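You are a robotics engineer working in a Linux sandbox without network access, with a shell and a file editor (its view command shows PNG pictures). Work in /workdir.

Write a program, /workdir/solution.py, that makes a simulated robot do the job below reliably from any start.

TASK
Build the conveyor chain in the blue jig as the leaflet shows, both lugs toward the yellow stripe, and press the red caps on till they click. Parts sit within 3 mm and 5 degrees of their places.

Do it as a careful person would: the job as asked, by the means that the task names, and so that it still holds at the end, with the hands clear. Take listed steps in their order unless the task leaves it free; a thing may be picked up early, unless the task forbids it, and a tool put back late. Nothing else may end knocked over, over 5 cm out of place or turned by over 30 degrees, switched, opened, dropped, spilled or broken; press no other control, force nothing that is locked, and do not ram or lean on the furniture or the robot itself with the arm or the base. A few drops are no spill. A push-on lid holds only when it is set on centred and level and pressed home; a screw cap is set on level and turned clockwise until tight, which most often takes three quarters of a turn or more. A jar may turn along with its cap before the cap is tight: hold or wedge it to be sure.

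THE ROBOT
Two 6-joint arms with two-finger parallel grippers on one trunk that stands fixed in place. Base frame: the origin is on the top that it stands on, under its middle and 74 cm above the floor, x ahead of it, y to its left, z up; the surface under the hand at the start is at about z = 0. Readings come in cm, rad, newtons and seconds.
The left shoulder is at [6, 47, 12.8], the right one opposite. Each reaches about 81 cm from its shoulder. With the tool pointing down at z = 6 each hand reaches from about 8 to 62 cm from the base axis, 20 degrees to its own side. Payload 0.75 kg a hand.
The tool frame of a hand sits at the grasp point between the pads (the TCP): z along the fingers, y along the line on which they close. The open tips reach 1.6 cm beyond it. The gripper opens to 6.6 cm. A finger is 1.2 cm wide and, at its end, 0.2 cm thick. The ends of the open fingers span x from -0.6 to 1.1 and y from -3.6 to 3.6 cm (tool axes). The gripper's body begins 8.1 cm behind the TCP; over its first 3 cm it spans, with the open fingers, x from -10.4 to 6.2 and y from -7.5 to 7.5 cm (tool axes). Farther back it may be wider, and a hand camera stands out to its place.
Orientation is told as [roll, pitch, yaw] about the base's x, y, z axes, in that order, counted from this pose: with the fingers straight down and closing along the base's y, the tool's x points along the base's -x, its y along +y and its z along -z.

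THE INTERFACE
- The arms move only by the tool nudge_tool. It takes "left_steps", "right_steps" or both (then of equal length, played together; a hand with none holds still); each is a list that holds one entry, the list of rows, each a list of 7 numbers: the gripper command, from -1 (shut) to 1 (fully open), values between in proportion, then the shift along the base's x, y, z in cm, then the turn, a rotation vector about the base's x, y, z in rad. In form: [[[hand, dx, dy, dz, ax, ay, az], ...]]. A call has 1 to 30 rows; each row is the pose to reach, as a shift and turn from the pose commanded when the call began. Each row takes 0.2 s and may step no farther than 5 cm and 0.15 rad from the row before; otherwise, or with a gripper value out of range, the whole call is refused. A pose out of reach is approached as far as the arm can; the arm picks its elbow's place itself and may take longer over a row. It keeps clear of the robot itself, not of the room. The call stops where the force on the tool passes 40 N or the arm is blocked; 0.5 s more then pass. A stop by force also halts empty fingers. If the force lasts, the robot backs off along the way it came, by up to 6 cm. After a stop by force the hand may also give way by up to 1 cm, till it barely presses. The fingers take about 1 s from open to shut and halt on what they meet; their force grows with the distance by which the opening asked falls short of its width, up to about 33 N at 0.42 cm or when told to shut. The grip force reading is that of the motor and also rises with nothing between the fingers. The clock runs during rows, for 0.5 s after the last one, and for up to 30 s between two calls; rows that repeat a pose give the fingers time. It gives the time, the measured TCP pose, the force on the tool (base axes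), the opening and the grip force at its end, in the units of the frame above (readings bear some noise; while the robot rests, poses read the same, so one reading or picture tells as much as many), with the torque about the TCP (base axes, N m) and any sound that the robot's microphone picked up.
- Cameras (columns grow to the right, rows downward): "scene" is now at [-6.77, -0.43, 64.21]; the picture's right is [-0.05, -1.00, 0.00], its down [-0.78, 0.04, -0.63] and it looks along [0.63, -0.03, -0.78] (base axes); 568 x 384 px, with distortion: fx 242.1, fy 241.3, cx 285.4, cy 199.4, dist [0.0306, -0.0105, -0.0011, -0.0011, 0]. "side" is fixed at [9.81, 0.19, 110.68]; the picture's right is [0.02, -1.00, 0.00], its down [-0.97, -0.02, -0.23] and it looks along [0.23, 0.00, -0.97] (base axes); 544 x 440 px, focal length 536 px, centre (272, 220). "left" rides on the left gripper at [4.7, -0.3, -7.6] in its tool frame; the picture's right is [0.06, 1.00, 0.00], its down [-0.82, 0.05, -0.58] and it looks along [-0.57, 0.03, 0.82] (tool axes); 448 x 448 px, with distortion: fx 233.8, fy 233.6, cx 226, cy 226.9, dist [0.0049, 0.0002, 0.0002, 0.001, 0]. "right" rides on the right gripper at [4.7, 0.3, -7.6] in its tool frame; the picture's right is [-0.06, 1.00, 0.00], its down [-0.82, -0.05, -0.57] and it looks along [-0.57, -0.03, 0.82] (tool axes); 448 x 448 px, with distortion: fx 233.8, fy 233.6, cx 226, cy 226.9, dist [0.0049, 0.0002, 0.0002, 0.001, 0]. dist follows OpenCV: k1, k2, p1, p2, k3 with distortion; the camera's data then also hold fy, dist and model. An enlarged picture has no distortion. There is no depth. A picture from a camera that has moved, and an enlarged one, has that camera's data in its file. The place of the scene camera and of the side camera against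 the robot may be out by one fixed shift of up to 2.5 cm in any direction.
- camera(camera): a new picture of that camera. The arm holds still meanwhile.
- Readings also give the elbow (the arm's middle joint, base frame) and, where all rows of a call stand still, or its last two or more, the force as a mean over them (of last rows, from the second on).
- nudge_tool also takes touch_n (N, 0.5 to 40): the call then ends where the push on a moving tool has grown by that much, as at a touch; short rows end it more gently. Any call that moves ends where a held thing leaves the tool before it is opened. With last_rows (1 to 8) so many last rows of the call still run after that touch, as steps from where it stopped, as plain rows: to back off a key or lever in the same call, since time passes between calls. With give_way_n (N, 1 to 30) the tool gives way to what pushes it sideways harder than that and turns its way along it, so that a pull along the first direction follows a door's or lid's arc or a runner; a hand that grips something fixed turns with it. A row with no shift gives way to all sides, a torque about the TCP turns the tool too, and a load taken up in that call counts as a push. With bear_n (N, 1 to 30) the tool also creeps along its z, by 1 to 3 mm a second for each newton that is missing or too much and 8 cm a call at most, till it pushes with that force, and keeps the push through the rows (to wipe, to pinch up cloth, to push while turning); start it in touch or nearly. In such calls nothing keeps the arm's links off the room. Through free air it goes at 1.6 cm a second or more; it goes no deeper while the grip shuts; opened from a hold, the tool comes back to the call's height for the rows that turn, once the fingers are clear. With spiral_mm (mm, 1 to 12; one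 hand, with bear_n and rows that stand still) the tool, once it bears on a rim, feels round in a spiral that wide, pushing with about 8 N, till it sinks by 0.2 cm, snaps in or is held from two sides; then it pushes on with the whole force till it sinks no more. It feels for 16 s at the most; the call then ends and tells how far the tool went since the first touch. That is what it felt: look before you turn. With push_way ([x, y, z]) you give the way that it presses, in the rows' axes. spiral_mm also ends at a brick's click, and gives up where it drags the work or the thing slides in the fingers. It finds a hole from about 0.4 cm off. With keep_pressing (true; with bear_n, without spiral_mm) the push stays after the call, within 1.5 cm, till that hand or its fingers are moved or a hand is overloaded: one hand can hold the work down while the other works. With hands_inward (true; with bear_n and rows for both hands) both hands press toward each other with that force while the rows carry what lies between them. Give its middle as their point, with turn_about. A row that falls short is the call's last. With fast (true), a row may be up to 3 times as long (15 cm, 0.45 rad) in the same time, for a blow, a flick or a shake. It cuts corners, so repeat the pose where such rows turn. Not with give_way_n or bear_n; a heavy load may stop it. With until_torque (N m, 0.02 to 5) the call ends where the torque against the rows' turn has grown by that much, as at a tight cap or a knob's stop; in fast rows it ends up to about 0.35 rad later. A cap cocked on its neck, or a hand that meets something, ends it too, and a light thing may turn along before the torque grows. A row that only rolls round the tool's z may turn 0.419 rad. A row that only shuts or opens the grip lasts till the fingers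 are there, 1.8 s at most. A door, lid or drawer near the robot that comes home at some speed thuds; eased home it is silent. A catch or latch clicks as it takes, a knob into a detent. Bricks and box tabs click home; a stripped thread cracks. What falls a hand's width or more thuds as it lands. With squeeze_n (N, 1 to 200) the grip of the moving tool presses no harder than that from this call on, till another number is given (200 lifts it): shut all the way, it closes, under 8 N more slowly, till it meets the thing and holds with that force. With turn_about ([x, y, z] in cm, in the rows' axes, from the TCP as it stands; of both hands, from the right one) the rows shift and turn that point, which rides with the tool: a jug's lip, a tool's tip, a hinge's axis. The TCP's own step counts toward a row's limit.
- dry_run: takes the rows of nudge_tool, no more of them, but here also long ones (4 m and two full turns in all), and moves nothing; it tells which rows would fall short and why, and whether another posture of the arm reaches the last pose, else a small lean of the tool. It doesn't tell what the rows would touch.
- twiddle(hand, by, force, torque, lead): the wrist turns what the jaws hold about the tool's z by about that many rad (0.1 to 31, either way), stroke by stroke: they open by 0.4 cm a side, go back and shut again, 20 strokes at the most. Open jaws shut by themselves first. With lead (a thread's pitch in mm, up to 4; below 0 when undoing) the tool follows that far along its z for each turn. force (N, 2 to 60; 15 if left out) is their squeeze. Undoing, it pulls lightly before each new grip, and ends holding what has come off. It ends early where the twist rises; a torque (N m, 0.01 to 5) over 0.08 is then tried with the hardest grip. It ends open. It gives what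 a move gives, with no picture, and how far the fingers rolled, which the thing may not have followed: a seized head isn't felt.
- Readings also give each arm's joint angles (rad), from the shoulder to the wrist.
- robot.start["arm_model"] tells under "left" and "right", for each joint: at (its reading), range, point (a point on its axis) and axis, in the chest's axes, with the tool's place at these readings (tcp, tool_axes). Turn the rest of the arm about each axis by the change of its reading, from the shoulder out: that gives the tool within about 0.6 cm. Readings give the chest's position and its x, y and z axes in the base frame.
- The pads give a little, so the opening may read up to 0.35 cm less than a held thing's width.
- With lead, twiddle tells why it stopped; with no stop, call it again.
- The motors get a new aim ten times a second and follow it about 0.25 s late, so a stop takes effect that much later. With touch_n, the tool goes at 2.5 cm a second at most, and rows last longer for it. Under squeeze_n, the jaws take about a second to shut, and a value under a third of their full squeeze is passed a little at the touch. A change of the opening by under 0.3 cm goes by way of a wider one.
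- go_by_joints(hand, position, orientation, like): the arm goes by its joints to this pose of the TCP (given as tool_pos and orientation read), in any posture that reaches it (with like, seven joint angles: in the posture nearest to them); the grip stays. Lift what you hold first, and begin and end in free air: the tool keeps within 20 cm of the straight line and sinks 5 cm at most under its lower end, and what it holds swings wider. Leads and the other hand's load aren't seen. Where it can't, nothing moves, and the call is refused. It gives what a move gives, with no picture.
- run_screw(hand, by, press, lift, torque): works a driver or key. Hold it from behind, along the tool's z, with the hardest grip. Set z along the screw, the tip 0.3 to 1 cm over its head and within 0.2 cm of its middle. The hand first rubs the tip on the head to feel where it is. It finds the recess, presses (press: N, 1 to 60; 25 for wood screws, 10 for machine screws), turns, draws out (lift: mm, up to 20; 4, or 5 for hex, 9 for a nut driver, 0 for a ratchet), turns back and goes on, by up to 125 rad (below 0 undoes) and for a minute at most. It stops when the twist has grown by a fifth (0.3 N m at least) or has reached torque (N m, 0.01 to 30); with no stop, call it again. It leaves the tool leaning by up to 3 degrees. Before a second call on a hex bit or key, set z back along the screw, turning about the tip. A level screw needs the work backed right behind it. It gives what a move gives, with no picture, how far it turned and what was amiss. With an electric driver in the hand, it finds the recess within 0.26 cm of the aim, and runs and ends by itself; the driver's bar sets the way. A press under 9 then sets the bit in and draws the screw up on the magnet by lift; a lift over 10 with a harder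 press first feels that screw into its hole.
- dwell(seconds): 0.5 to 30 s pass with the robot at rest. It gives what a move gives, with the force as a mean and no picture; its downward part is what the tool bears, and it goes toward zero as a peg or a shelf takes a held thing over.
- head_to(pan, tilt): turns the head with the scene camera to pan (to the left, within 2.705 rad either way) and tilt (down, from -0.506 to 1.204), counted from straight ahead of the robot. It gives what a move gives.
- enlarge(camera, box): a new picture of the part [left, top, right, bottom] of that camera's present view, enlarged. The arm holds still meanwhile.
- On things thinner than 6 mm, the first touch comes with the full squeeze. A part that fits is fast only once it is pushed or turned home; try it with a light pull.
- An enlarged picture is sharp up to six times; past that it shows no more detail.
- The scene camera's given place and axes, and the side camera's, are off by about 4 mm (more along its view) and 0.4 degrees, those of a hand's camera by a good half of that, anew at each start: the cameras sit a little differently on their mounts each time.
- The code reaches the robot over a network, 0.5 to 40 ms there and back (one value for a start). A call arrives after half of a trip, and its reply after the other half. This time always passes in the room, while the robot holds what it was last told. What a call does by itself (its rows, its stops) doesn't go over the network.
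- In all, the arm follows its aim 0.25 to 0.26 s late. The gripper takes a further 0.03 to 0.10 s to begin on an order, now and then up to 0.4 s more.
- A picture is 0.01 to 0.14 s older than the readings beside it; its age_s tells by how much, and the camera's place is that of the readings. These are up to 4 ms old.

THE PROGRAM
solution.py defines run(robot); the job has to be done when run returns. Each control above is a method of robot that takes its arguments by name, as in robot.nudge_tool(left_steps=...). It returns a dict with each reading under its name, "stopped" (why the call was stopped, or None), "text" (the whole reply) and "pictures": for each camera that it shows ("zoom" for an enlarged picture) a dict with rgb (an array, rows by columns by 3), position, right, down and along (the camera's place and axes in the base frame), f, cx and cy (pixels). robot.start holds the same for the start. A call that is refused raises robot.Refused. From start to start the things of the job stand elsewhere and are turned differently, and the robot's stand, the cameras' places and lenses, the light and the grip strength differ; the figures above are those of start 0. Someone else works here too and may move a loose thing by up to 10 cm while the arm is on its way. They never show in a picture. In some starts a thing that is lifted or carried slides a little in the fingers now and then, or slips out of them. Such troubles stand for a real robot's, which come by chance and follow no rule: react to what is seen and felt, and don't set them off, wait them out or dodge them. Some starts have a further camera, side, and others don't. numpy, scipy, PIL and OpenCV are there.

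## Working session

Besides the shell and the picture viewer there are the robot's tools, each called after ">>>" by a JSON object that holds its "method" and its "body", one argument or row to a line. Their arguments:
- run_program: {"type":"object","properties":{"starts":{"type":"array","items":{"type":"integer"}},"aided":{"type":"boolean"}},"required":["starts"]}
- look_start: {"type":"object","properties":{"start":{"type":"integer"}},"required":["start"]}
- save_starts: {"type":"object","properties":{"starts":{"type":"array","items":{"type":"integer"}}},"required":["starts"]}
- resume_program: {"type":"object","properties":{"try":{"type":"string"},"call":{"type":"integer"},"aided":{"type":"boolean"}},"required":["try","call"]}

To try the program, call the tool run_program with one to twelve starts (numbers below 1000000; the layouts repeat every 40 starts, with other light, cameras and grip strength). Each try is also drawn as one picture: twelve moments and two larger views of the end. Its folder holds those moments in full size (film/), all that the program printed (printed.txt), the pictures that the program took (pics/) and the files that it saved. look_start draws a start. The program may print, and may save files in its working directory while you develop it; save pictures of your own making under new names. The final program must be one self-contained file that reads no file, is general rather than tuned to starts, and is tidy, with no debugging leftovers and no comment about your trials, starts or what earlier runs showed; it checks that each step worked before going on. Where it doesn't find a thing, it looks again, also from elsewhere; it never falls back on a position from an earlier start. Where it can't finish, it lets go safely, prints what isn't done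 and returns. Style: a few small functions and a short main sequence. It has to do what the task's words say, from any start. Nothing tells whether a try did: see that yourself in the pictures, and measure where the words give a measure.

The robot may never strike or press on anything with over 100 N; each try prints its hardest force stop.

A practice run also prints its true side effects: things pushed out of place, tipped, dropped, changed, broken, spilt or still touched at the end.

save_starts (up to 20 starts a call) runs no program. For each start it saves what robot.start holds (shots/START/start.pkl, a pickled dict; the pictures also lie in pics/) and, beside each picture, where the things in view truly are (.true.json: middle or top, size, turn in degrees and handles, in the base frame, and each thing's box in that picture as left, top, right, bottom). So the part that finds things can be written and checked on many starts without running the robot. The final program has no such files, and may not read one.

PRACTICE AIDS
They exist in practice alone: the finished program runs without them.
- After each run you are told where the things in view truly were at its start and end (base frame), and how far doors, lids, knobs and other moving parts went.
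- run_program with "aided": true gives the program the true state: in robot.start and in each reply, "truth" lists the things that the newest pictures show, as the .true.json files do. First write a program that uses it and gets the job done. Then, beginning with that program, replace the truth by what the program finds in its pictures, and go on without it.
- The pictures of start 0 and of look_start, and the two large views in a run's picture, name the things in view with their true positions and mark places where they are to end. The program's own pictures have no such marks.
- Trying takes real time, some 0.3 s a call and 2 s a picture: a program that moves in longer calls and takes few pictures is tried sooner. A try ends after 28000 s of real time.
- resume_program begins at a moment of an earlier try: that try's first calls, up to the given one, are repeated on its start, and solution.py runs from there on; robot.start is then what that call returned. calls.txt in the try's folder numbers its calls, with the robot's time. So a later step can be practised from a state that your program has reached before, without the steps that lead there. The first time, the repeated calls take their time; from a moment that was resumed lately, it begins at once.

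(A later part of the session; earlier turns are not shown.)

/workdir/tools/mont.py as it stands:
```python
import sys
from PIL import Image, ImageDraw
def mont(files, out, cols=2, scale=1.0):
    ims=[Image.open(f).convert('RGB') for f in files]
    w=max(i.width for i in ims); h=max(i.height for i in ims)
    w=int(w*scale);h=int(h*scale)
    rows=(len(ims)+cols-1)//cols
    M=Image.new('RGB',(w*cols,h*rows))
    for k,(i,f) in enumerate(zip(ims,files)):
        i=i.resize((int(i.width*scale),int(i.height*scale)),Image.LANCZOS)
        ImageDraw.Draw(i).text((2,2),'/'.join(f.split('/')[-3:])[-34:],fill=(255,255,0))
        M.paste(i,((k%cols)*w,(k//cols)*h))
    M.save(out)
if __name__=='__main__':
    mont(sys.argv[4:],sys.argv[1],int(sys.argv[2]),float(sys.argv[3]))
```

View /workdir/view/a.png

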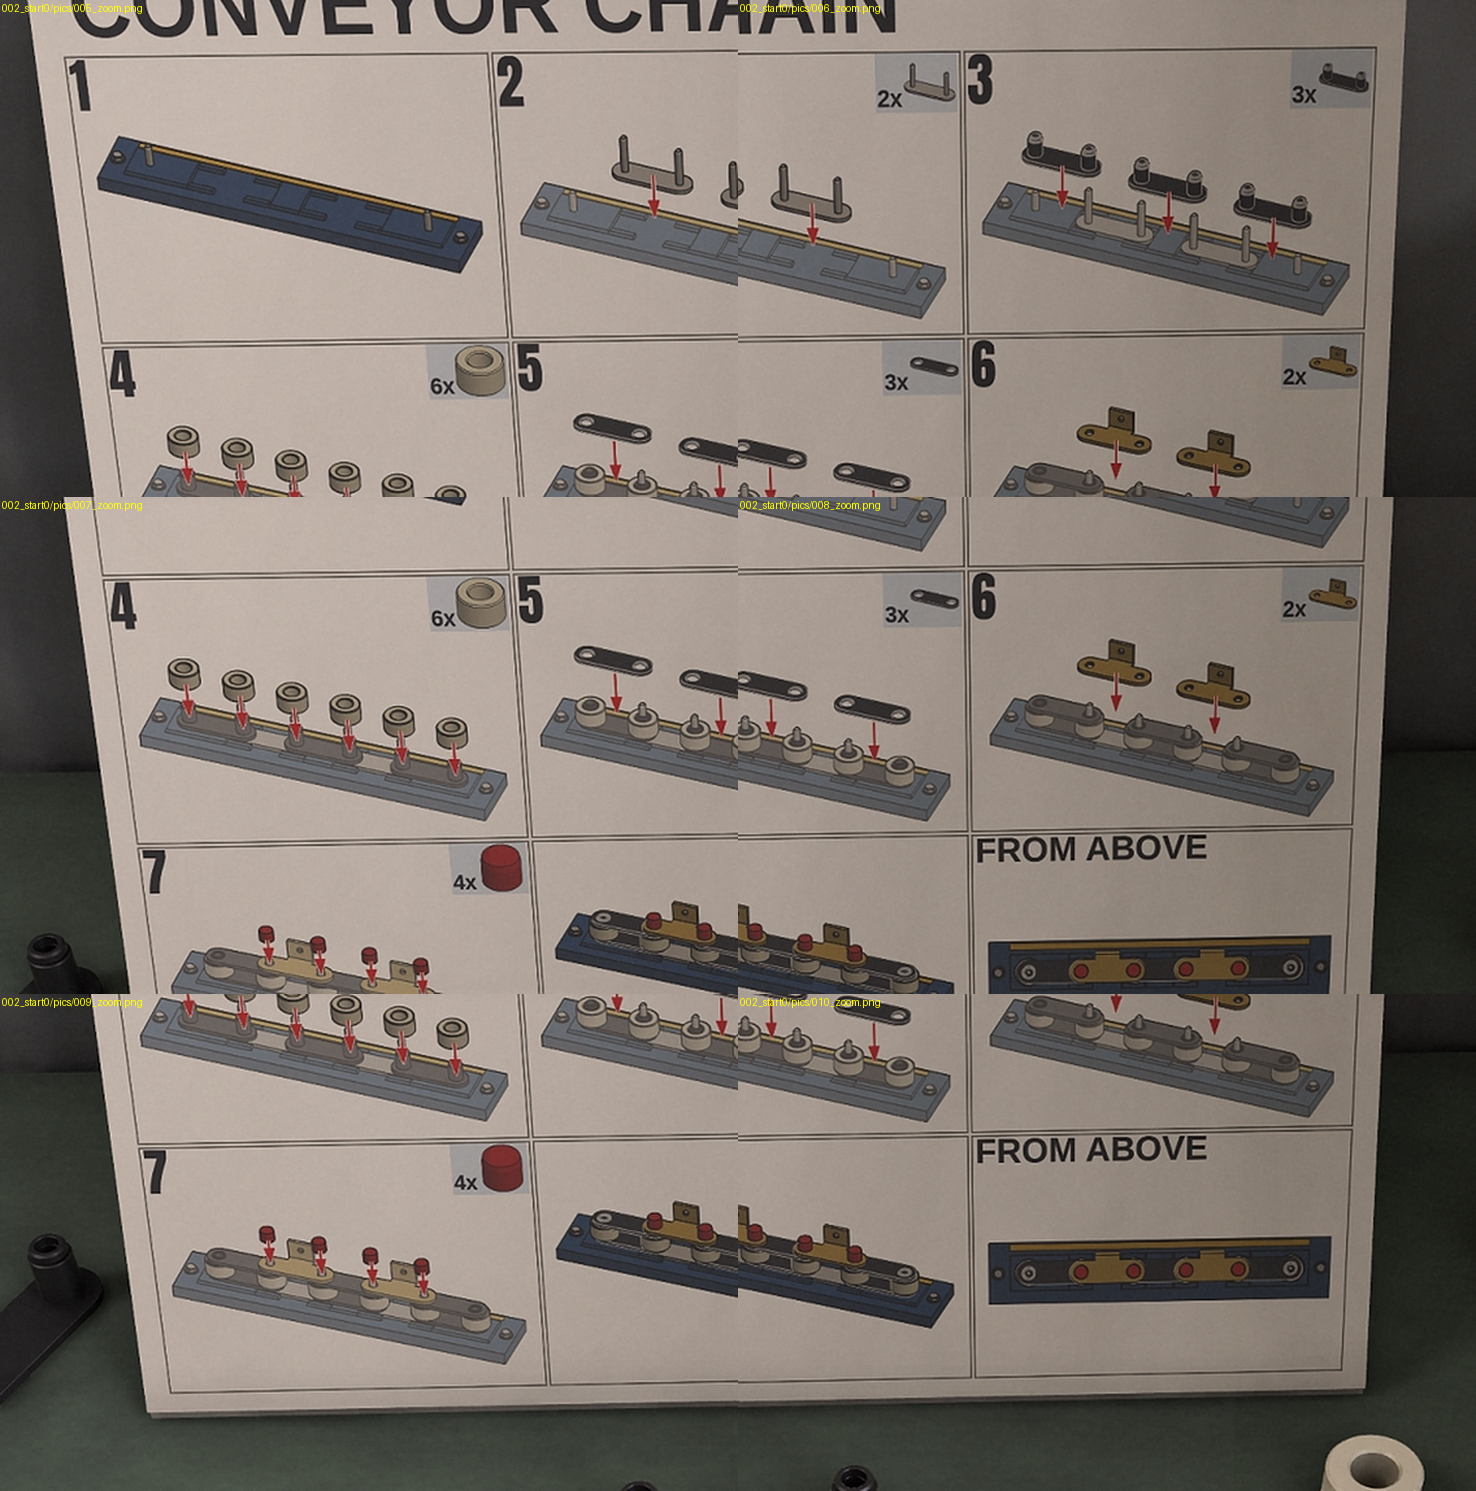

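View /workdir/view/b.png

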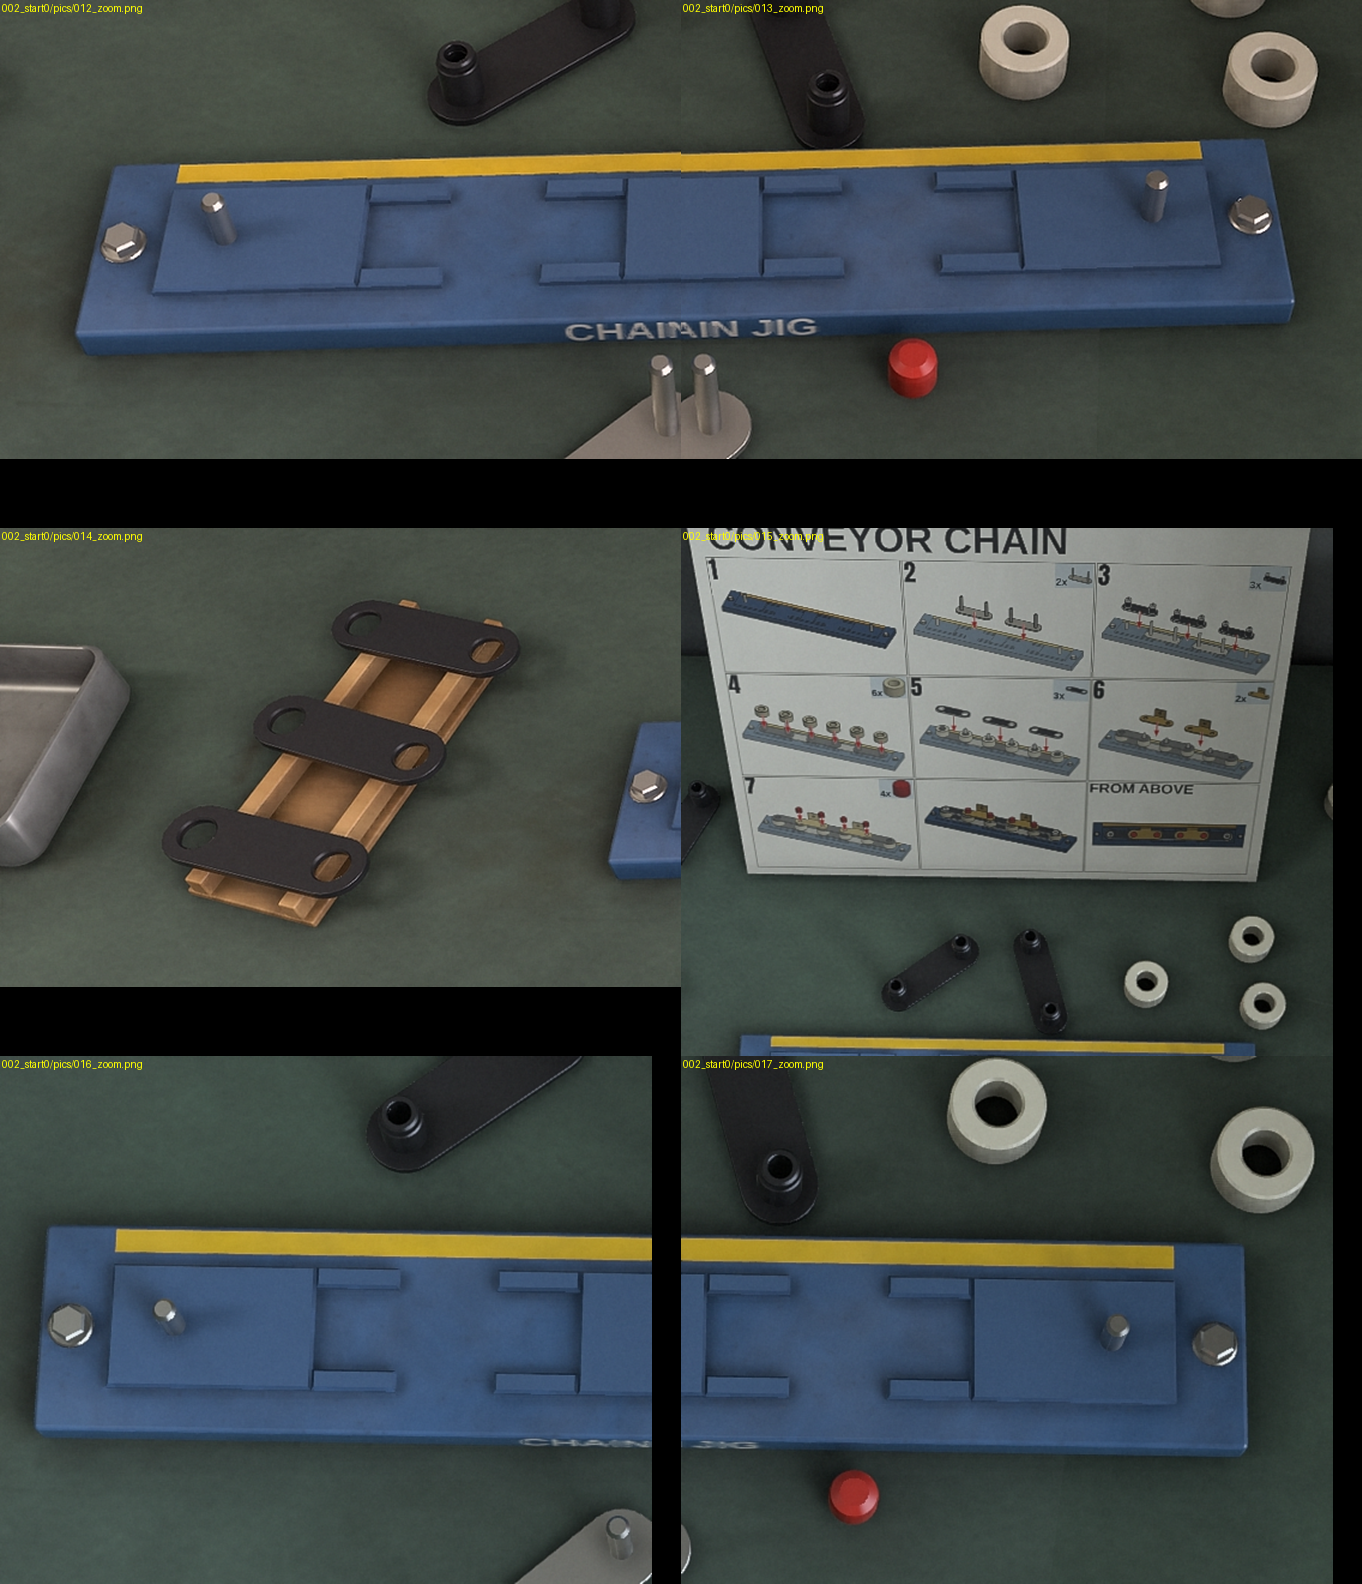

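```bash
cd /workdir; python3 tools/mont.py view/a.png 3 1 $(for i in 1 2 3 4 5 6 7 8 9 10 11 12; do echo shots/$i/pics/000_scene.png; done); python3 tools/mont.py view/b.png 3 1 $(for i in 13 14 15 16 17 18 19; do echo shots/$i/pics/000_scene.png; done)
cat > tools/truth.py <<'EOF'
import json,glob,pickle
def things(s):
    out={}
    for f in glob.glob(f'/workdir/shots/{s}/pics/*.true.json'):
        for t in json.load(open(f))['things']:
            out[(t['name'],tuple(t['centre']))]=t
    return list(out.values())
if __name__=='__main__':
  for s in range(20):
    T=things(s)
    d=pickle.load(open(f'shots/{s}/start.pkl','rb'))
    p=d['pictures']
    print(s,len(T),sorted(set((t['name'],tuple(t['size']),tuple(t['foot_top_z'])) for t in T)))
    print('   ',d['chest position'],d['chest axes'][0],d['head pan, tilt'],p['scene']['position'],p['scene']['f'],p['scene']['rgb'].shape,p['left']['f'],p['left']['rgb'].shape,p['left']['dist'],p.get('side',{}).get('position'),p.get('side',{}).get('f'))
EOF
python3 tools/truth.py
```

```text
0 16 [('bush link', (9.1, 2.8, 2.7), (0.0, 2.7)), ('chain roller', (3.4, 3.4, 1.9), (0.0, 1.9)), ('inner plate', (9.1, 2.8, 0.4), (1.4, 1.8)), ('lug plate', (9.1, 3.8, 2.7), (0.0, 2.7)), ('pin link', (9.1, 2.8, 4.5), (0.0, 4.5))]
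    [-0.02, -0.02, 12.81] [1.0, 0.0, 0.0] [-0.047, 0.894] [-6.77 -0.43 64.21] 242.1 (384, 568, 3) 233.8 (448, 448, 3) [0.0049 0.0002 0.0002 0.001  0.    ] [  9.81   0.19 110.68] 536.2
1 16 [('bush link', (9.1, 2.8, 2.7), (0.0, 2.7)), ('chain roller', (3.4, 3.4, 1.9), (0.0, 1.9)), ('inner plate', (9.1, 2.8, 0.4), (1.4, 1.8)), ('lug plate', (9.1, 3.8, 2.7), (0.0, 2.7)), ('pin link', (9.1, 2.8, 4.5), (0.0, 4.5))]
    [0.01, -0.01, 12.81] [1.0, 0.0, 0.0] [-0.22, 0.925] [-7.22 -1.96 63.93] 241.8 (384, 568, 3) 233.8 (448, 448, 3) [0.0049 0.0002 0.0002 0.001  0.    ] [ -2.76 -19.74 107.55] 558.9
2 16 [('bush link', (9.1, 2.8, 2.7), (0.0, 2.7)), ('chain roller', (3.4, 3.4, 1.9), (0.0, 1.9)), ('inner plate', (9.1, 2.8, 0.4), (1.4, 1.8)), ('lug plate', (9.1, 3.8, 2.7), (0.0, 2.7)), ('pin link', (9.1, 2.8, 4.5), (0.0, 4.5))]
    [-0.01, 0.01, 12.82] [1.0, 0.0004, 0.0] [-0.134, 1.042] [-8.05 -1.08 62.92] 297.6 (384, 568, 3) 233.8 (448, 448, 3) [0.0049 0.0002 0.0002 0.001  0.    ] [-13.04  14.85 141.32] 558.5
3 16 [('bush link', (9.1, 2.8, 2.7), (0.0, 2.7)), ('chain roller', (3.4, 3.4, 1.9), (0.0, 1.9)), ('inner plate', (9.1, 2.8, 0.4), (1.4, 1.8)), ('lug plate', (9.1, 3.8, 2.7), (0.0, 2.7)), ('pin link', (9.1, 2.8, 4.5), (0.0, 4.5))]
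    [0.0, 0.0, 12.79] [1.0, 0.0004, 0.0] [0.072, 1.152] [-9.    0.49 62.1 ] 249.9 (384, 568, 3) 233.8 (448, 448, 3) [0.0049 0.0002 0.0002 0.001  0.    ] [-1.89  8.82 99.5 ] 504.9
4 16 [('bush link', (9.1, 2.8, 2.7), (0.0, 2.7)), ('chain roller', (3.4, 3.4, 1.9), (0.0, 1.9)), ('inner plate', (9.1, 2.8, 0.4), (1.4, 1.8)), ('lug plate', (9.1, 3.8, 2.7), (0.0, 2.7)), ('pin link', (9.1, 2.8, 4.5), (0.0, 4.5))]
    [0.01, 0.0, 12.81] [1.0, 0.0004, 0.0] [0.047, 0.953] [-7.24  0.41 63.68] 221.5 (384, 568, 3) 233.8 (448, 448, 3) [0.0049 0.0002 0.0002 0.001  0.    ] [ 47.77  -2.02 115.02] 364.2
5 16 [('bush link', (9.1, 2.8, 2.7), (0.0, 2.7)), ('chain roller', (3.4, 3.4, 1.9), (0.0, 1.9)), ('inner plate', (9.1, 2.8, 0.4), (1.4, 1.8)), ('lug plate', (9.1, 3.8, 2.7), (0.0, 2.7)), ('pin link', (9.1, 2.8, 4.5), (0.0, 4.5))]
    [-0.01, 0.0, 12.8] [1.0, 0.0004, 0.0] [-0.049, 0.998] [-7.62 -0.41 63.28] 273.6 (384, 568, 3) 233.8 (448, 448, 3) [0.0049 0.0002 0.0002 0.001  0.    ] [ -6.95  -6.51 142.89] 604.4
6 16 [('bush link', (9.1, 2.8, 2.7), (0.0, 2.7)), ('chain roller', (3.4, 3.4, 1.9), (0.0, 1.9)), ('inner plate', (9.1, 2.8, 0.4), (1.4, 1.8)), ('lug plate', (9.1, 3.8, 2.7), (0.0, 2.7)), ('pin link', (9.1, 2.8, 4.5), (0.0, 4.5))]
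    [-0.0, 0.0, 12.79] [1.0, 0.0004, 0.0] [-0.091, 1.014] [-7.76 -0.75 63.16] 230.5 (384, 568, 3) 233.8 (448, 448, 3) [0.0049 0.0002 0.0002 0.001  0.    ] [ 12.49 -12.94 151.37] 604.4
7 16 [('bush link', (9.1, 2.8, 2.7), (0.0, 2.7)), ('chain roller', (3.4, 3.4, 1.9), (0.0, 1.9)), ('inner plate', (9.1, 2.8, 0.4), (1.4, 1.8)), ('lug plate', (9.1, 3.8, 2.7), (0.0, 2.7)), ('pin link', (9.1, 2.8, 4.5), (0.0, 4.5))]
    [0.01, -0.02, 12.79] [1.0, 0.0, 0.0] [-0.082, 1.133] [-8.82 -0.59 62.24] 239.7 (384, 568, 3) 233.8 (448, 448, 3) [0.0049 0.0002 0.0002 0.001  0.    ] [ 38.95  18.93 112.44] 355.5
8 16 [('bush link', (9.1, 2.8, 2.7), (0.0, 2.7)), ('chain roller', (3.4, 3.4, 1.9), (0.0, 1.9)), ('inner plate', (9.1, 2.8, 0.4), (1.4, 1.8)), ('lug plate', (9.1, 3.8, 2.7), (0.0, 2.7)), ('pin link', (9.1, 2.8, 4.5), (0.0, 4.5))]
    [-0.0, 0.0, 12.79] [1.0, 0.0, 0.0] [0.07, 1.007] [-7.7   0.59 63.2 ] 300.7 (384, 568, 3) 233.8 (448, 448, 3) [0.0049 0.0002 0.0002 0.001  0.    ] [ 24.25 -14.83 112.25] 483.0
9 16 [('bush link', (9.1, 2.8, 2.7), (0.0, 2.7)), ('chain roller', (3.4, 3.4, 1.9), (0.0, 1.9)), ('inner plate', (9.1, 2.8, 0.4), (1.4, 1.8)), ('lug plate', (9.1, 3.8, 2.7), (0.0, 2.7)), ('pin link', (9.1, 2.8, 4.5), (0.0, 4.5))]
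    [-0.01, 0.01, 12.81] [1.0, 0.0004, 0.0] [-0.131, 0.951] [-7.29 -1.15 63.69] 234.6 (384, 568, 3) 233.8 (448, 448, 3) [0.0049 0.0002 0.0002 0.001  0.    ] [ 14.27 -21.96 146.4 ] 604.4
10 16 [('bush link', (9.1, 2.8, 2.7), (0.0, 2.7)), ('chain roller', (3.4, 3.4, 1.9), (0.0, 1.9)), ('inner plate', (9.1, 2.8, 0.4), (1.4, 1.8)), ('lug plate', (9.1, 3.8, 2.7), (0.0, 2.7)), ('pin link', (9.1, 2.8, 4.5), (0.0, 4.5))]
    [0.02, -0.01, 12.8] [1.0, 0.0004, 0.0] [-0.021, 0.981] [-7.46 -0.18 63.42] 234.4 (384, 568, 3) 233.8 (448, 448, 3) [0.0049 0.0002 0.0002 0.001  0.    ] [-20.44   3.94 144.3 ] 604.4
11 16 [('bush link', (9.1, 2.8, 2.7), (0.0, 2.7)), ('chain roller', (3.4, 3.4, 1.9), (0.0, 1.9)), ('inner plate', (9.1, 2.8, 0.4), (1.4, 1.8)), ('lug plate', (9.1, 3.8, 2.7), (0.0, 2.7)), ('pin link', (9.1, 2.8, 4.5), (0.0, 4.5))]
    [0.0, 0.01, 12.8] [1.0, 0.0, 0.0] [0.084, 1.091] [-8.45  0.64 62.54] 228.6 (384, 568, 3) 233.8 (448, 448, 3) [0.0049 0.0002 0.0002 0.001  0.    ] [-17.15 -28.04 141.98] 551.2
12 16 [('bush link', (9.1, 2.8, 2.7), (0.0, 2.7)), ('chain roller', (3.4, 3.4, 1.9), (0.0, 1.9)), ('inner plate', (9.1, 2.8, 0.4), (1.4, 1.8)), ('lug plate', (9.1, 3.8, 2.7), (0.0, 2.7)), ('pin link', (9.1, 2.8, 4.5), (0.0, 4.5))]
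    [0.01, -0.01, 12.8] [1.0, 0.0004, 0.0] [0.038, 1.133] [-8.81  0.27 62.24] 248.6 (384, 568, 3) 233.8 (448, 448, 3) [0.0049 0.0002 0.0002 0.001  0.    ] [-20.94  -7.82 106.8 ] 604.4
13 16 [('bush link', (9.1, 2.8, 2.7), (0.0, 2.7)), ('chain roller', (3.4, 3.4, 1.9), (0.0, 1.9)), ('inner plate', (9.1, 2.8, 0.4), (1.4, 1.8)), ('lug plate', (9.1, 3.8, 2.7), (0.0, 2.7)), ('pin link', (9.1, 2.8, 4.5), (0.0, 4.5))]
    [0.0, -0.01, 12.78] [1.0, 0.0, 0.0] [-0.054, 1.112] [-8.63 -0.4  62.38] 275.9 (384, 568, 3) 233.8 (448, 448, 3) [0.0049 0.0002 0.0002 0.001  0.    ] [ 52.7  -18.95 106.55] 405.5
14 16 [('bush link', (9.1, 2.8, 2.7), (0.0, 2.7)), ('chain roller', (3.4, 3.4, 1.9), (0.0, 1.9)), ('inner plate', (9.1, 2.8, 0.4), (1.4, 1.8)), ('lug plate', (9.1, 3.8, 2.7), (0.0, 2.7)), ('pin link', (9.1, 2.8, 4.5), (0.0, 4.5))]
    [0.0, 0.01, 12.78] [1.0, 0.0, 0.0] [-0.009, 1.073] [-8.260e+00 -6.000e-02  6.267e+01] 274.0 (384, 568, 3) 233.8 (448, 448, 3) [0.0049 0.0002 0.0002 0.001  0.    ] [-13.93   9.48 150.33] 604.4
15 16 [('bush link', (9.1, 2.8, 2.7), (0.0, 2.7)), ('chain roller', (3.4, 3.4, 1.9), (0.0, 1.9)), ('inner plate', (9.1, 2.8, 0.4), (1.4, 1.8)), ('lug plate', (9.1, 3.8, 2.7), (0.0, 2.7)), ('pin link', (9.1, 2.8, 4.5), (0.0, 4.5))]
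    [-0.01, 0.01, 12.8] [1.0, 0.0004, 0.0] [0.096, 1.091] [-8.45  0.73 62.54] 235.8 (384, 568, 3) 233.8 (448, 448, 3) [0.0049 0.0002 0.0002 0.001  0.    ] [  8.91  12.55 116.55] 360.2
16 16 [('bush link', (9.1, 2.8, 2.7), (0.0, 2.7)), ('chain roller', (3.4, 3.4, 1.9), (0.0, 1.9)), ('inner plate', (9.1, 2.8, 0.4), (1.4, 1.8)), ('lug plate', (9.1, 3.8, 2.7), (0.0, 2.7)), ('pin link', (9.1, 2.8, 4.5), (0.0, 4.5))]
    [0.01, 0.01, 12.8] [1.0, 0.0, 0.0] [-0.028, 1.054] [-8.1  -0.22 62.83] 282.2 (384, 568, 3) 233.8 (448, 448, 3) [0.0049 0.0002 0.0002 0.001  0.    ] [ -5.24   8.82 144.16] 604.4
17 16 [('bush link', (9.1, 2.8, 2.7), (0.0, 2.7)), ('chain roller', (3.4, 3.4, 1.9), (0.0, 1.9)), ('inner plate', (9.1, 2.8, 0.4), (1.4, 1.8)), ('lug plate', (9.1, 3.8, 2.7), (0.0, 2.7)), ('pin link', (9.1, 2.8, 4.5), (0.0, 4.5))]
    [0.01, -0.0, 12.8] [1.0, 0.0004, 0.0] [0.099, 0.998] [-7.64  0.83 63.29] 250.7 (384, 568, 3) 233.8 (448, 448, 3) [0.0049 0.0002 0.0002 0.001  0.    ] [ 34.33  24.85 145.14] 586.7
18 16 [('bush link', (9.1, 2.8, 2.7), (0.0, 2.7)), ('chain roller', (3.4, 3.4, 1.9), (0.0, 1.9)), ('inner plate', (9.1, 2.8, 0.4), (1.4, 1.8)), ('lug plate', (9.1, 3.8, 2.7), (0.0, 2.7)), ('pin link', (9.1, 2.8, 4.5), (0.0, 4.5))]
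    [-0.0, -0.02, 12.79] [1.0, 0.0, 0.0] [-0.213, 1.169] [-9.3  -1.45 61.98] 244.6 (384, 568, 3) 233.8 (448, 448, 3) [0.0049 0.0002 0.0002 0.001  0.    ] [-16.96  -9.57 113.26] 525.2
19 16 [('bush link', (9.1, 2.8, 2.7), (0.0, 2.7)), ('chain roller', (3.4, 3.4, 1.9), (0.0, 1.9)), ('inner plate', (9.1, 2.8, 0.4), (1.4, 1.8)), ('lug plate', (9.1, 3.8, 2.7), (0.0, 2.7)), ('pin link', (9.1, 2.8, 4.5), (0.0, 4.5))]
    [-0.01, 0.0, 12.8] [1.0, 0.0, 0.0] [-0.25, 1.063] [-8.41 -1.94 62.77] 273.1 (384, 568, 3) 233.8 (448, 448, 3) [0.0049 0.0002 0.0002 0.001  0.    ] [ 40.27  31.89 135.69] 604.4
```

View /workdir/view/a.png

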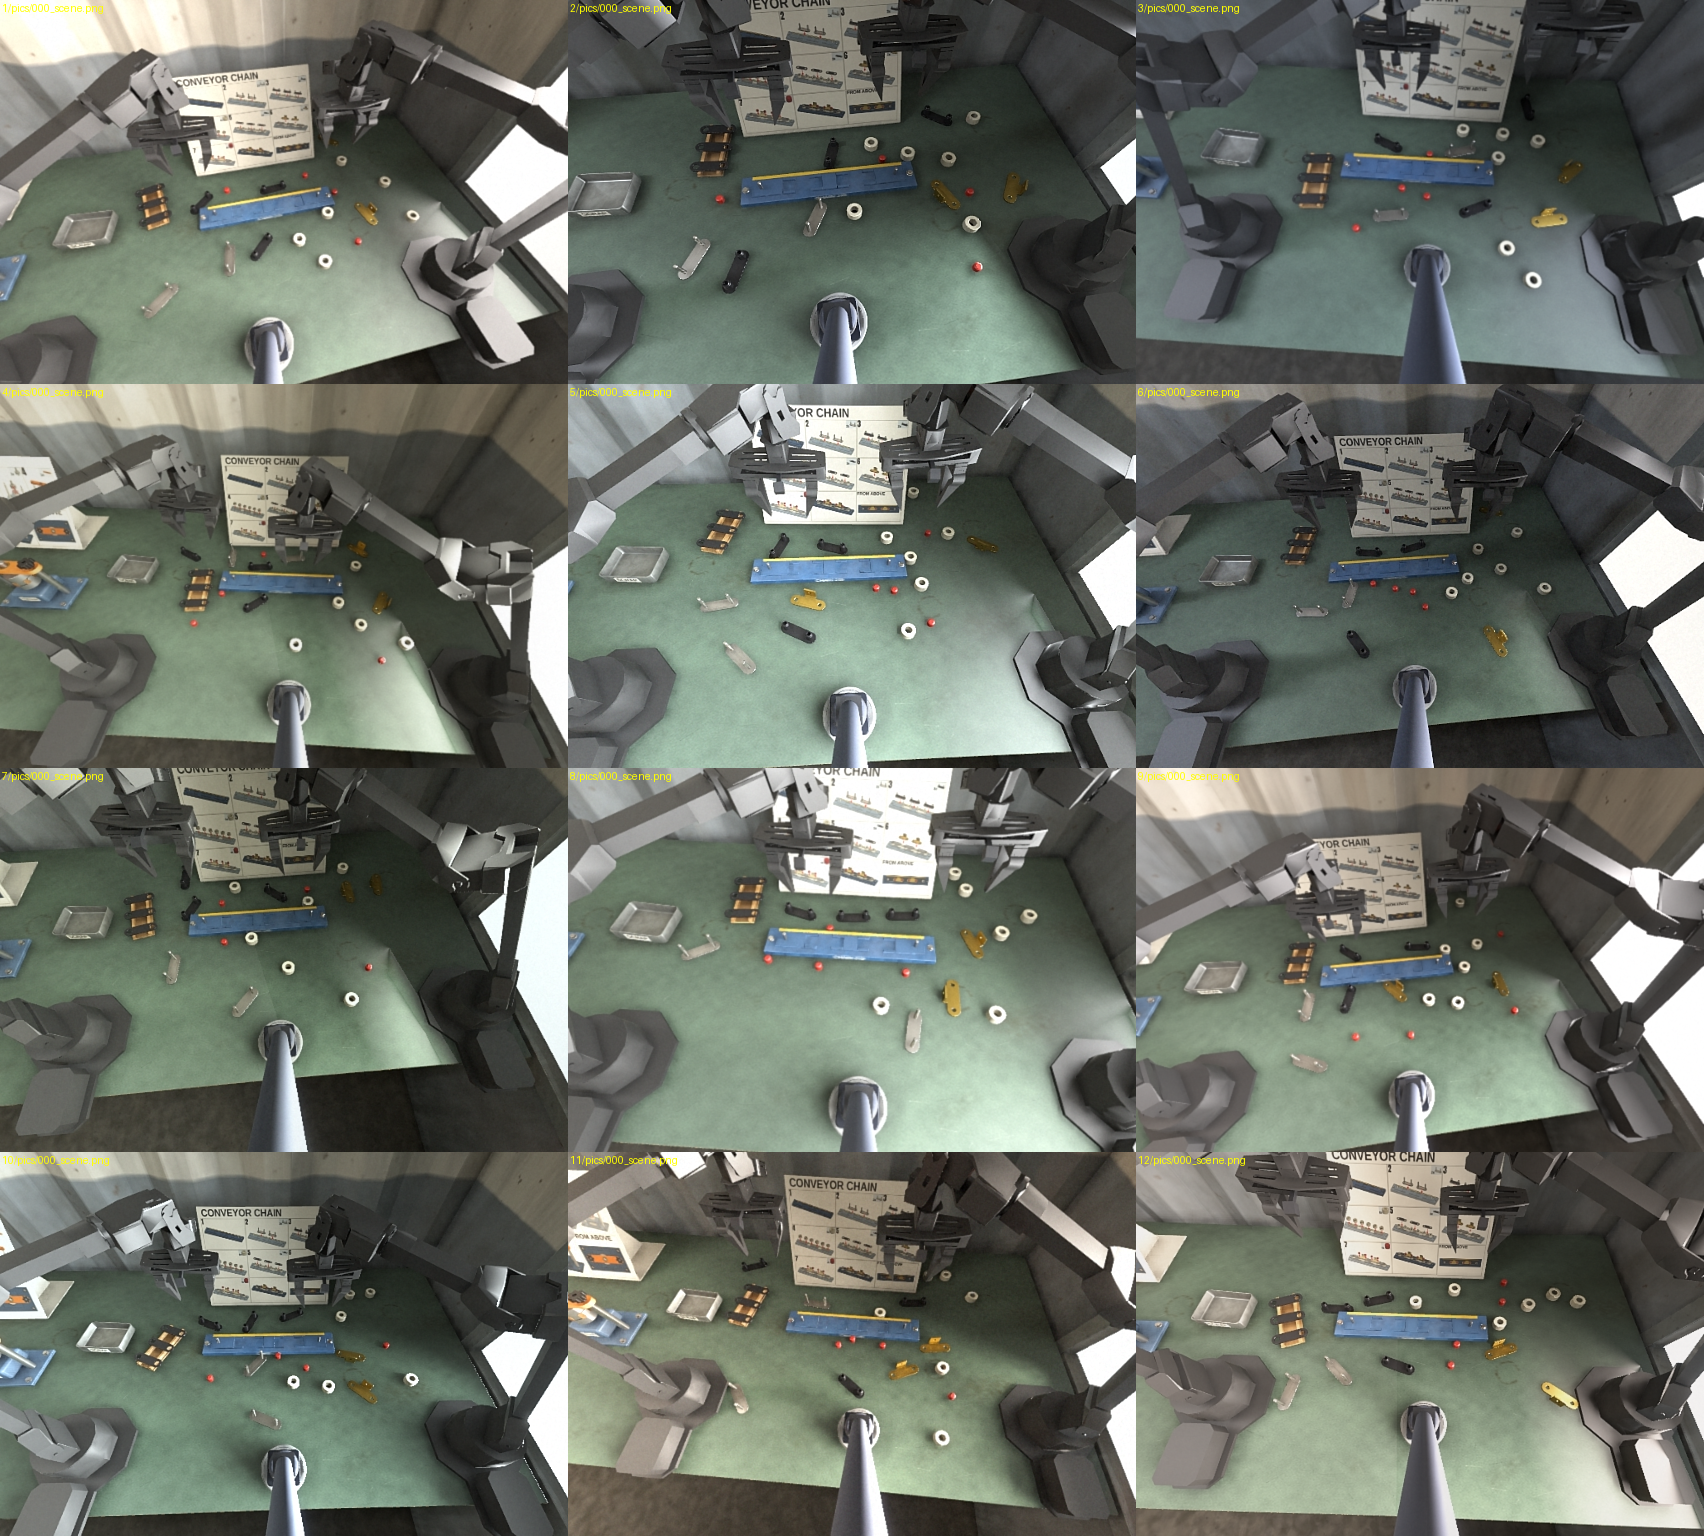

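View /workdir/view/b.png

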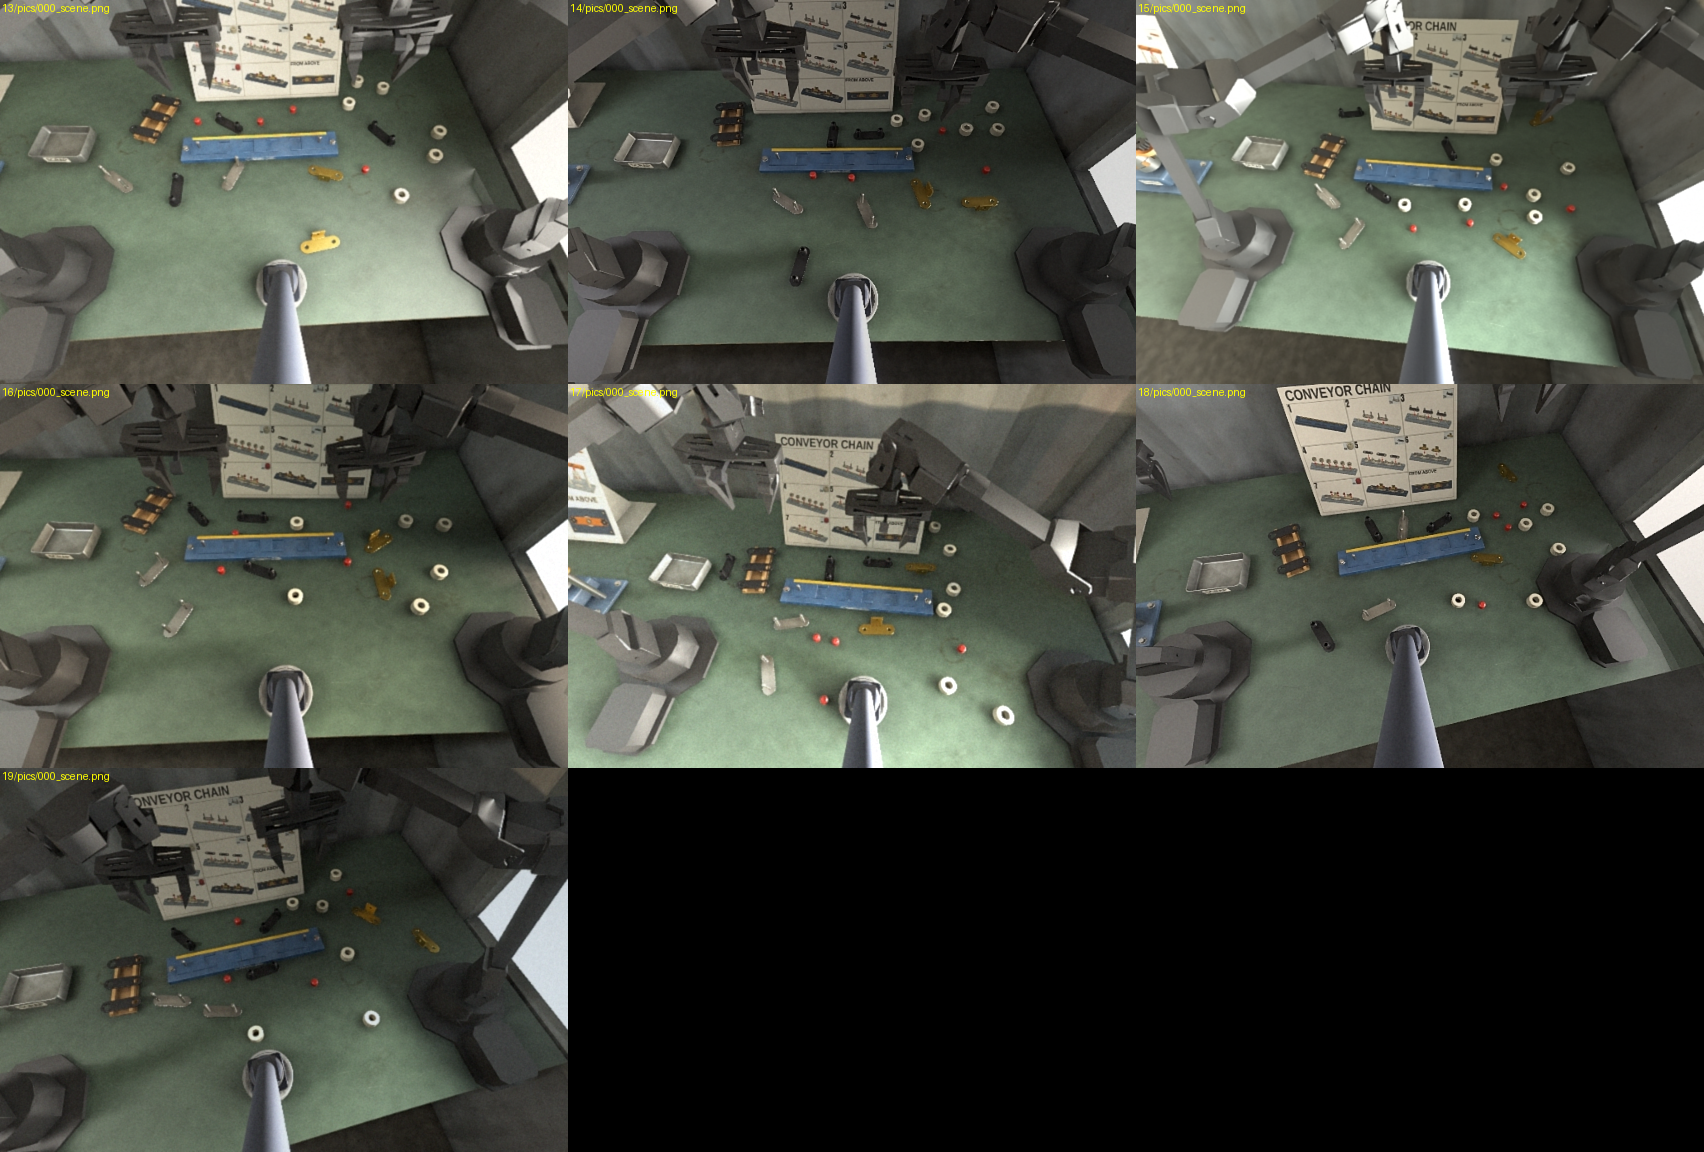

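```bash
cd /workdir
python3 - <<'EOF'
import sys; sys.path.insert(0,'tools')
from truth import things
import numpy as np, cv2
img=np.full((800,1100,3),255,np.uint8)
col={'pin link':(128,128,128),'bush link':(0,0,0),'inner plate':(255,0,0),'lug plate':(0,160,200),'chain roller':(0,160,0)}
P=lambda x,y:(int(550-y*10),int(750-x*10))
for g in range(-50,80,10):
    cv2.line(img,P(g,-55),P(g,55),(230,230,230)); cv2.line(img,P(-5,g),P(75,g),(230,230,230))
    cv2.putText(img,str(g),P(g,55),0,0.4,(0,0,0)); cv2.putText(img,str(g),P(-4,g),0,0.4,(0,0,0))
for s in range(20):
    for t in things(s):
        x,y,_=t['centre']; a=np.radians(t['yaw'])
        if t['name']=='chain roller': cv2.circle(img,P(x,y),17,col[t['name']])
        else: cv2.line(img,P(x-4.5*np.cos(a),y-4.5*np.sin(a)),P(x+4.5*np.cos(a),y+4.5*np.sin(a)),col[t['name']],2)
for y in (47,-47):
    for r in (10,20,60,68): cv2.circle(img,P(6,y),r*10,(0,0,255))
cv2.imwrite('view/a.png',img)
EOF
cat > solution.py <<'EOF'
import numpy as np, pickle
from scipy.spatial.transform import Rotation as Rot
R0=np.diag([-1.,1,-1])
LOG=[]
class Arm:
    def __init__(s,robot,side):
        s.robot=robot; s.side=side; s.read(robot.start); s.cp=s.p.copy(); s.cR=s.R.copy(); s.g=1
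    def read(s,r):
        s.r=r; s.p=np.array(r[s.side+'_tool_pos']); s.R=Rot.from_euler('xyz',r[s.side+'_orientation']).as_matrix()@R0
    def go(s,p,R=None,g=None,hold=1,**kw):
        if R is None: R=s.cR
        if g is not None: s.g=g
        d=np.array(p)-s.cp; w=Rot.from_matrix(R@s.cR.T).as_rotvec()
        n=int(max(np.linalg.norm(d)/3,np.linalg.norm(w)/0.14))+1
        rows=[[s.g,*(d*min(k,n)/n),*(w*min(k,n)/n)] for k in range(1,n+1+hold)]
        r=s.robot.nudge_tool(**{s.side+'_steps':[rows]},**kw)
        s.cp=np.array(p,float); s.cR=R; s.read(r)
        print(s.side,'cmd',np.round(s.cp,2),'err',np.round(s.p-s.cp,2),np.round(np.degrees(Rot.from_matrix(s.R@s.cR.T).as_rotvec()),2),'F',r[s.side+'_contact_force'],r[s.side+'_grip_width'],r['stopped'])
        return r
    def shot(s,box=None,tag=''):
        if box is None: p=s.robot.camera(camera=s.side)['pictures'][s.side]
        else: p=s.robot.enlarge(camera=s.side,box=box)['pictures']['zoom']
        LOG.append(dict(tag=tag,side=s.side,pic=p,r={k:v for k,v in s.r.items() if k!='pictures'}))
def down(yaw,pitch=0): return Rot.from_euler('z',yaw,degrees=True).as_matrix()@R0@Rot.from_euler('y',pitch,degrees=True).as_matrix()
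def run(robot):
    L=Arm(robot,'left'); Rr=Arm(robot,'right')
    for A,B,sg in ((L,Rr,1),(Rr,L,-1)):
        B.go([22,-sg*38,28],down(0))
        for yaw in (-90*sg,0,90*sg):
            for y in (16,0,-12):
                for z in (9,16):
                    A.go([37,3+sg*y,z],down(yaw)); A.shot(tag='jig')
        A.go([37,3,16],down(0))
    pickle.dump(LOG,open('log.pkl','wb'))
EOF
```

```text
(no output)
```

>>> {"method": "run_program", "body": {
  "starts": [0]
}}

```text
start 0: the program ran to its end; ended at 75 s after 76 calls; force stops 1, the hardest at 52 N; side effects: none; picture: runs/003_start0/film.png
truly, at the start (base frame, cm): pin link middle [27.1, 6.5, 2.3], turned 130.0 degrees; lug plate middle [30.3, -27.1, 1.4], turned -86.0 degrees; pin link middle [18.5, 29.2, 2.3], turned 144.0 degrees; lug plate middle [55.2, -36.1, 1.4], turned -59.0 degrees; bush link middle [58.0, 30.7, 1.4], turned 152.0 degrees; inner plate middle [33.7, 38.7, 1.6], turned -106.0 degrees; bush link middle [45.9, 9.6, 1.4], turned -53.0 degrees; inner plate middle [39.5, 36.9, 1.6], turned -109.0 degrees; bush link middle [45.3, 0.7, 1.4], turned 16.0 degrees; inner plate middle [45.2, 35.1, 1.6], turned -106.0 degrees; chain roller middle [43.4, -17.3, 0.9], turned 3.0 degrees; chain roller middle [23.8, -30.9, 0.9], turned -7.0 degrees; chain roller middle [46.7, -27.5, 0.9], turned 107.0 degrees; chain roller middle [45.0, -7.8, 0.9], turned 4.0 degrees; chain roller middle [61.4, -24.6, 0.9], turned 150.0 degrees; chain roller middle [49.0, -16.4, 0.9], turned 80.0 degrees
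truly, at the end (base frame, cm): pin link middle [27.1, 6.5, 2.3], turned 130.0 degrees; lug plate middle [30.3, -27.1, 1.4], turned -86.0 degrees; pin link middle [18.5, 29.2, 2.3], turned 144.0 degrees; lug plate middle [55.2, -36.1, 1.4], turned -59.0 degrees; bush link middle [58.0, 30.7, 1.4], turned 152.0 degrees; inner plate middle [33.7, 38.7, 1.6], turned -106.0 degrees; bush link middle [45.9, 9.6, 1.4], turned -53.0 degrees; inner plate middle [39.5, 36.9, 1.6], turned -109.0 degrees; bush link middle [45.3, 0.7, 1.4], turned 16.0 degrees; inner plate middle [45.2, 35.1, 1.6], turned -106.0 degrees; chain roller middle [43.4, -17.3, 0.9], turned 3.0 degrees; chain roller middle [23.8, -30.9, 0.9], turned -7.0 degrees; chain roller middle [46.7, -27.5, 0.9], turned 107.0 degrees; chain roller middle [45.0, -7.8, 0.9], turned 4.0 degrees; chain roller middle [61.4, -24.6, 0.9], turned 150.0 degrees; chain roller middle [49.0, -16.4, 0.9], turned 80.0 degrees
0.03] F [0.7, 1.1, -3.4] 6.59 None
left cmd [37. -9.  9.] err [-0.22  9.28 -1.89] [ 2.18 -0.29 -0.22] F [-7.5, 12.1, -2.0] 6.59 None
left cmd [37. -9. 16.] err [-0.27  9.27 -2.14] [2.41 0.01 0.3 ] F [-5.5, 8.4, -2.2] 6.59 None
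left cmd [37.  3. 16.] err [-0.21  8.65 -2.35] [ 0.52  0.52 -0.  ] F [6.2, -8.1, 1.4] 6.59 None
left cmd [22. 38. 28.] err [-0.13  8.63 -1.05] [-0.92  0.    0.  ] F [1.7, -1.8, -0.2] 6.59 None
right cmd [ 37. -13.   9.] err [-0.2  -0.66  0.06] [-0.17  1.78 -0.28] F [-4.3, -6.5, -1.7] 6.59 None
right cmd [ 37. -13.  16.] err [-0.04 -0.43 -1.07] [-1.09  2.69 -0.13] F [-0.3, -1.1, -3.0] 6.59 None
right cmd [37.  3.  9.] err [ 0.01 -1.2   0.01] [-0.51  1.72 -0.11] F [-4.8, -7.2, -1.5] 6.59 None
right cmd [37.  3. 16.] err [-0.01 -1.21 -7.03] [-0.63  1.83 -0.11] F [2.4, 3.8, 0.4] 6.59 None
right cmd [37. 15.  9.] err [  0.   -13.21   0.2 ] [-0.4   1.72 -0.22] F [-3.5, -7.2, -0.2] 6.59 None
right cmd [37. 15. 16.] err [ -0.07 -13.26  -6.35] [-0.4   1.72 -0.22] F [-3.3, -5.8, 0.0] 6.59 None
right cmd [ 37. -13.   9.] err [ -0.45 -13.07  -6.15] [0.11 0.52 0.74] F [5.8, 3.8, 0.0] 6.59 None
right cmd [ 37. -13.  16.] err [ -0.75 -13.25  -6.67] [-0.29  1.2   0.58] F [-0.8, 0.3, -4.5] 6.59 None
right cmd [37.  3.  9.] err [ -0.37 -18.81  -3.55] [-2.41  1.6   0.21] F [0.7, -0.3, 7.0] 6.51 stopped in row 7 (right hand): the force on the tool passed its limit at 52 N (the readings are from after the stop); the commanded pose is now the measured one
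right cmd [37.  3. 16.] err [ -0.31 -18.77  -4.57] [-2.52  2.01 -0.07] F [-0.1, -0.7, -3.9] 6.59 None
right cmd [37. 15.  9.] err [ -0.29 -18.88  -3.73] [-1.89  1.08  0.3 ] F [-6.5, -9.1, -1.2] 6.59 None
right cmd [37. 15. 16.] err [ -0.18 -18.71  -5.21] [-3.1   1.89  0.22] F [-0.7, -1.3, -3.7] 6.59 None
right cmd [ 37. -13.   9.] err [ -0.47 -18.3   -3.52] [-0.64  1.77  0.61] F [5.5, 3.1, -0.6] 6.59 None
right cmd [ 37. -13.  16.] err [ -0.72 -18.45  -3.96] [-0.93  2.4   0.6 ] F [-0.7, 0.4, -3.5] 6.59 None
right cmd [37.  3.  9.] err [ -0.42 -18.96  -3.55] [-0.92  1.6   0.38] F [-5.3, -6.3, 0.6] 6.59 None
right cmd [37.  3. 16.] err [ -0.31 -18.81  -4.59] [-1.61  2.4   0.36] F [-0.7, -0.1, -3.7] 6.59 None
right cmd [37. 15.  9.] err [ -0.27 -18.81  -3.76] [-0.98  1.37  0.49] F [-6.8, -9.0, -0.8] 6.59 None
right cmd [37. 15. 16.] err [ -0.21 -18.7   -5.19] [-2.19  2.28  0.46] F [-0.6, -0.6, -4.0] 6.59 None
right cmd [37.  3. 16.] err [ -0.37 -18.22  -4.11] [-2.01  1.49  0.2 ] F [6.5, 7.2, 0.8] 6.59 None
```

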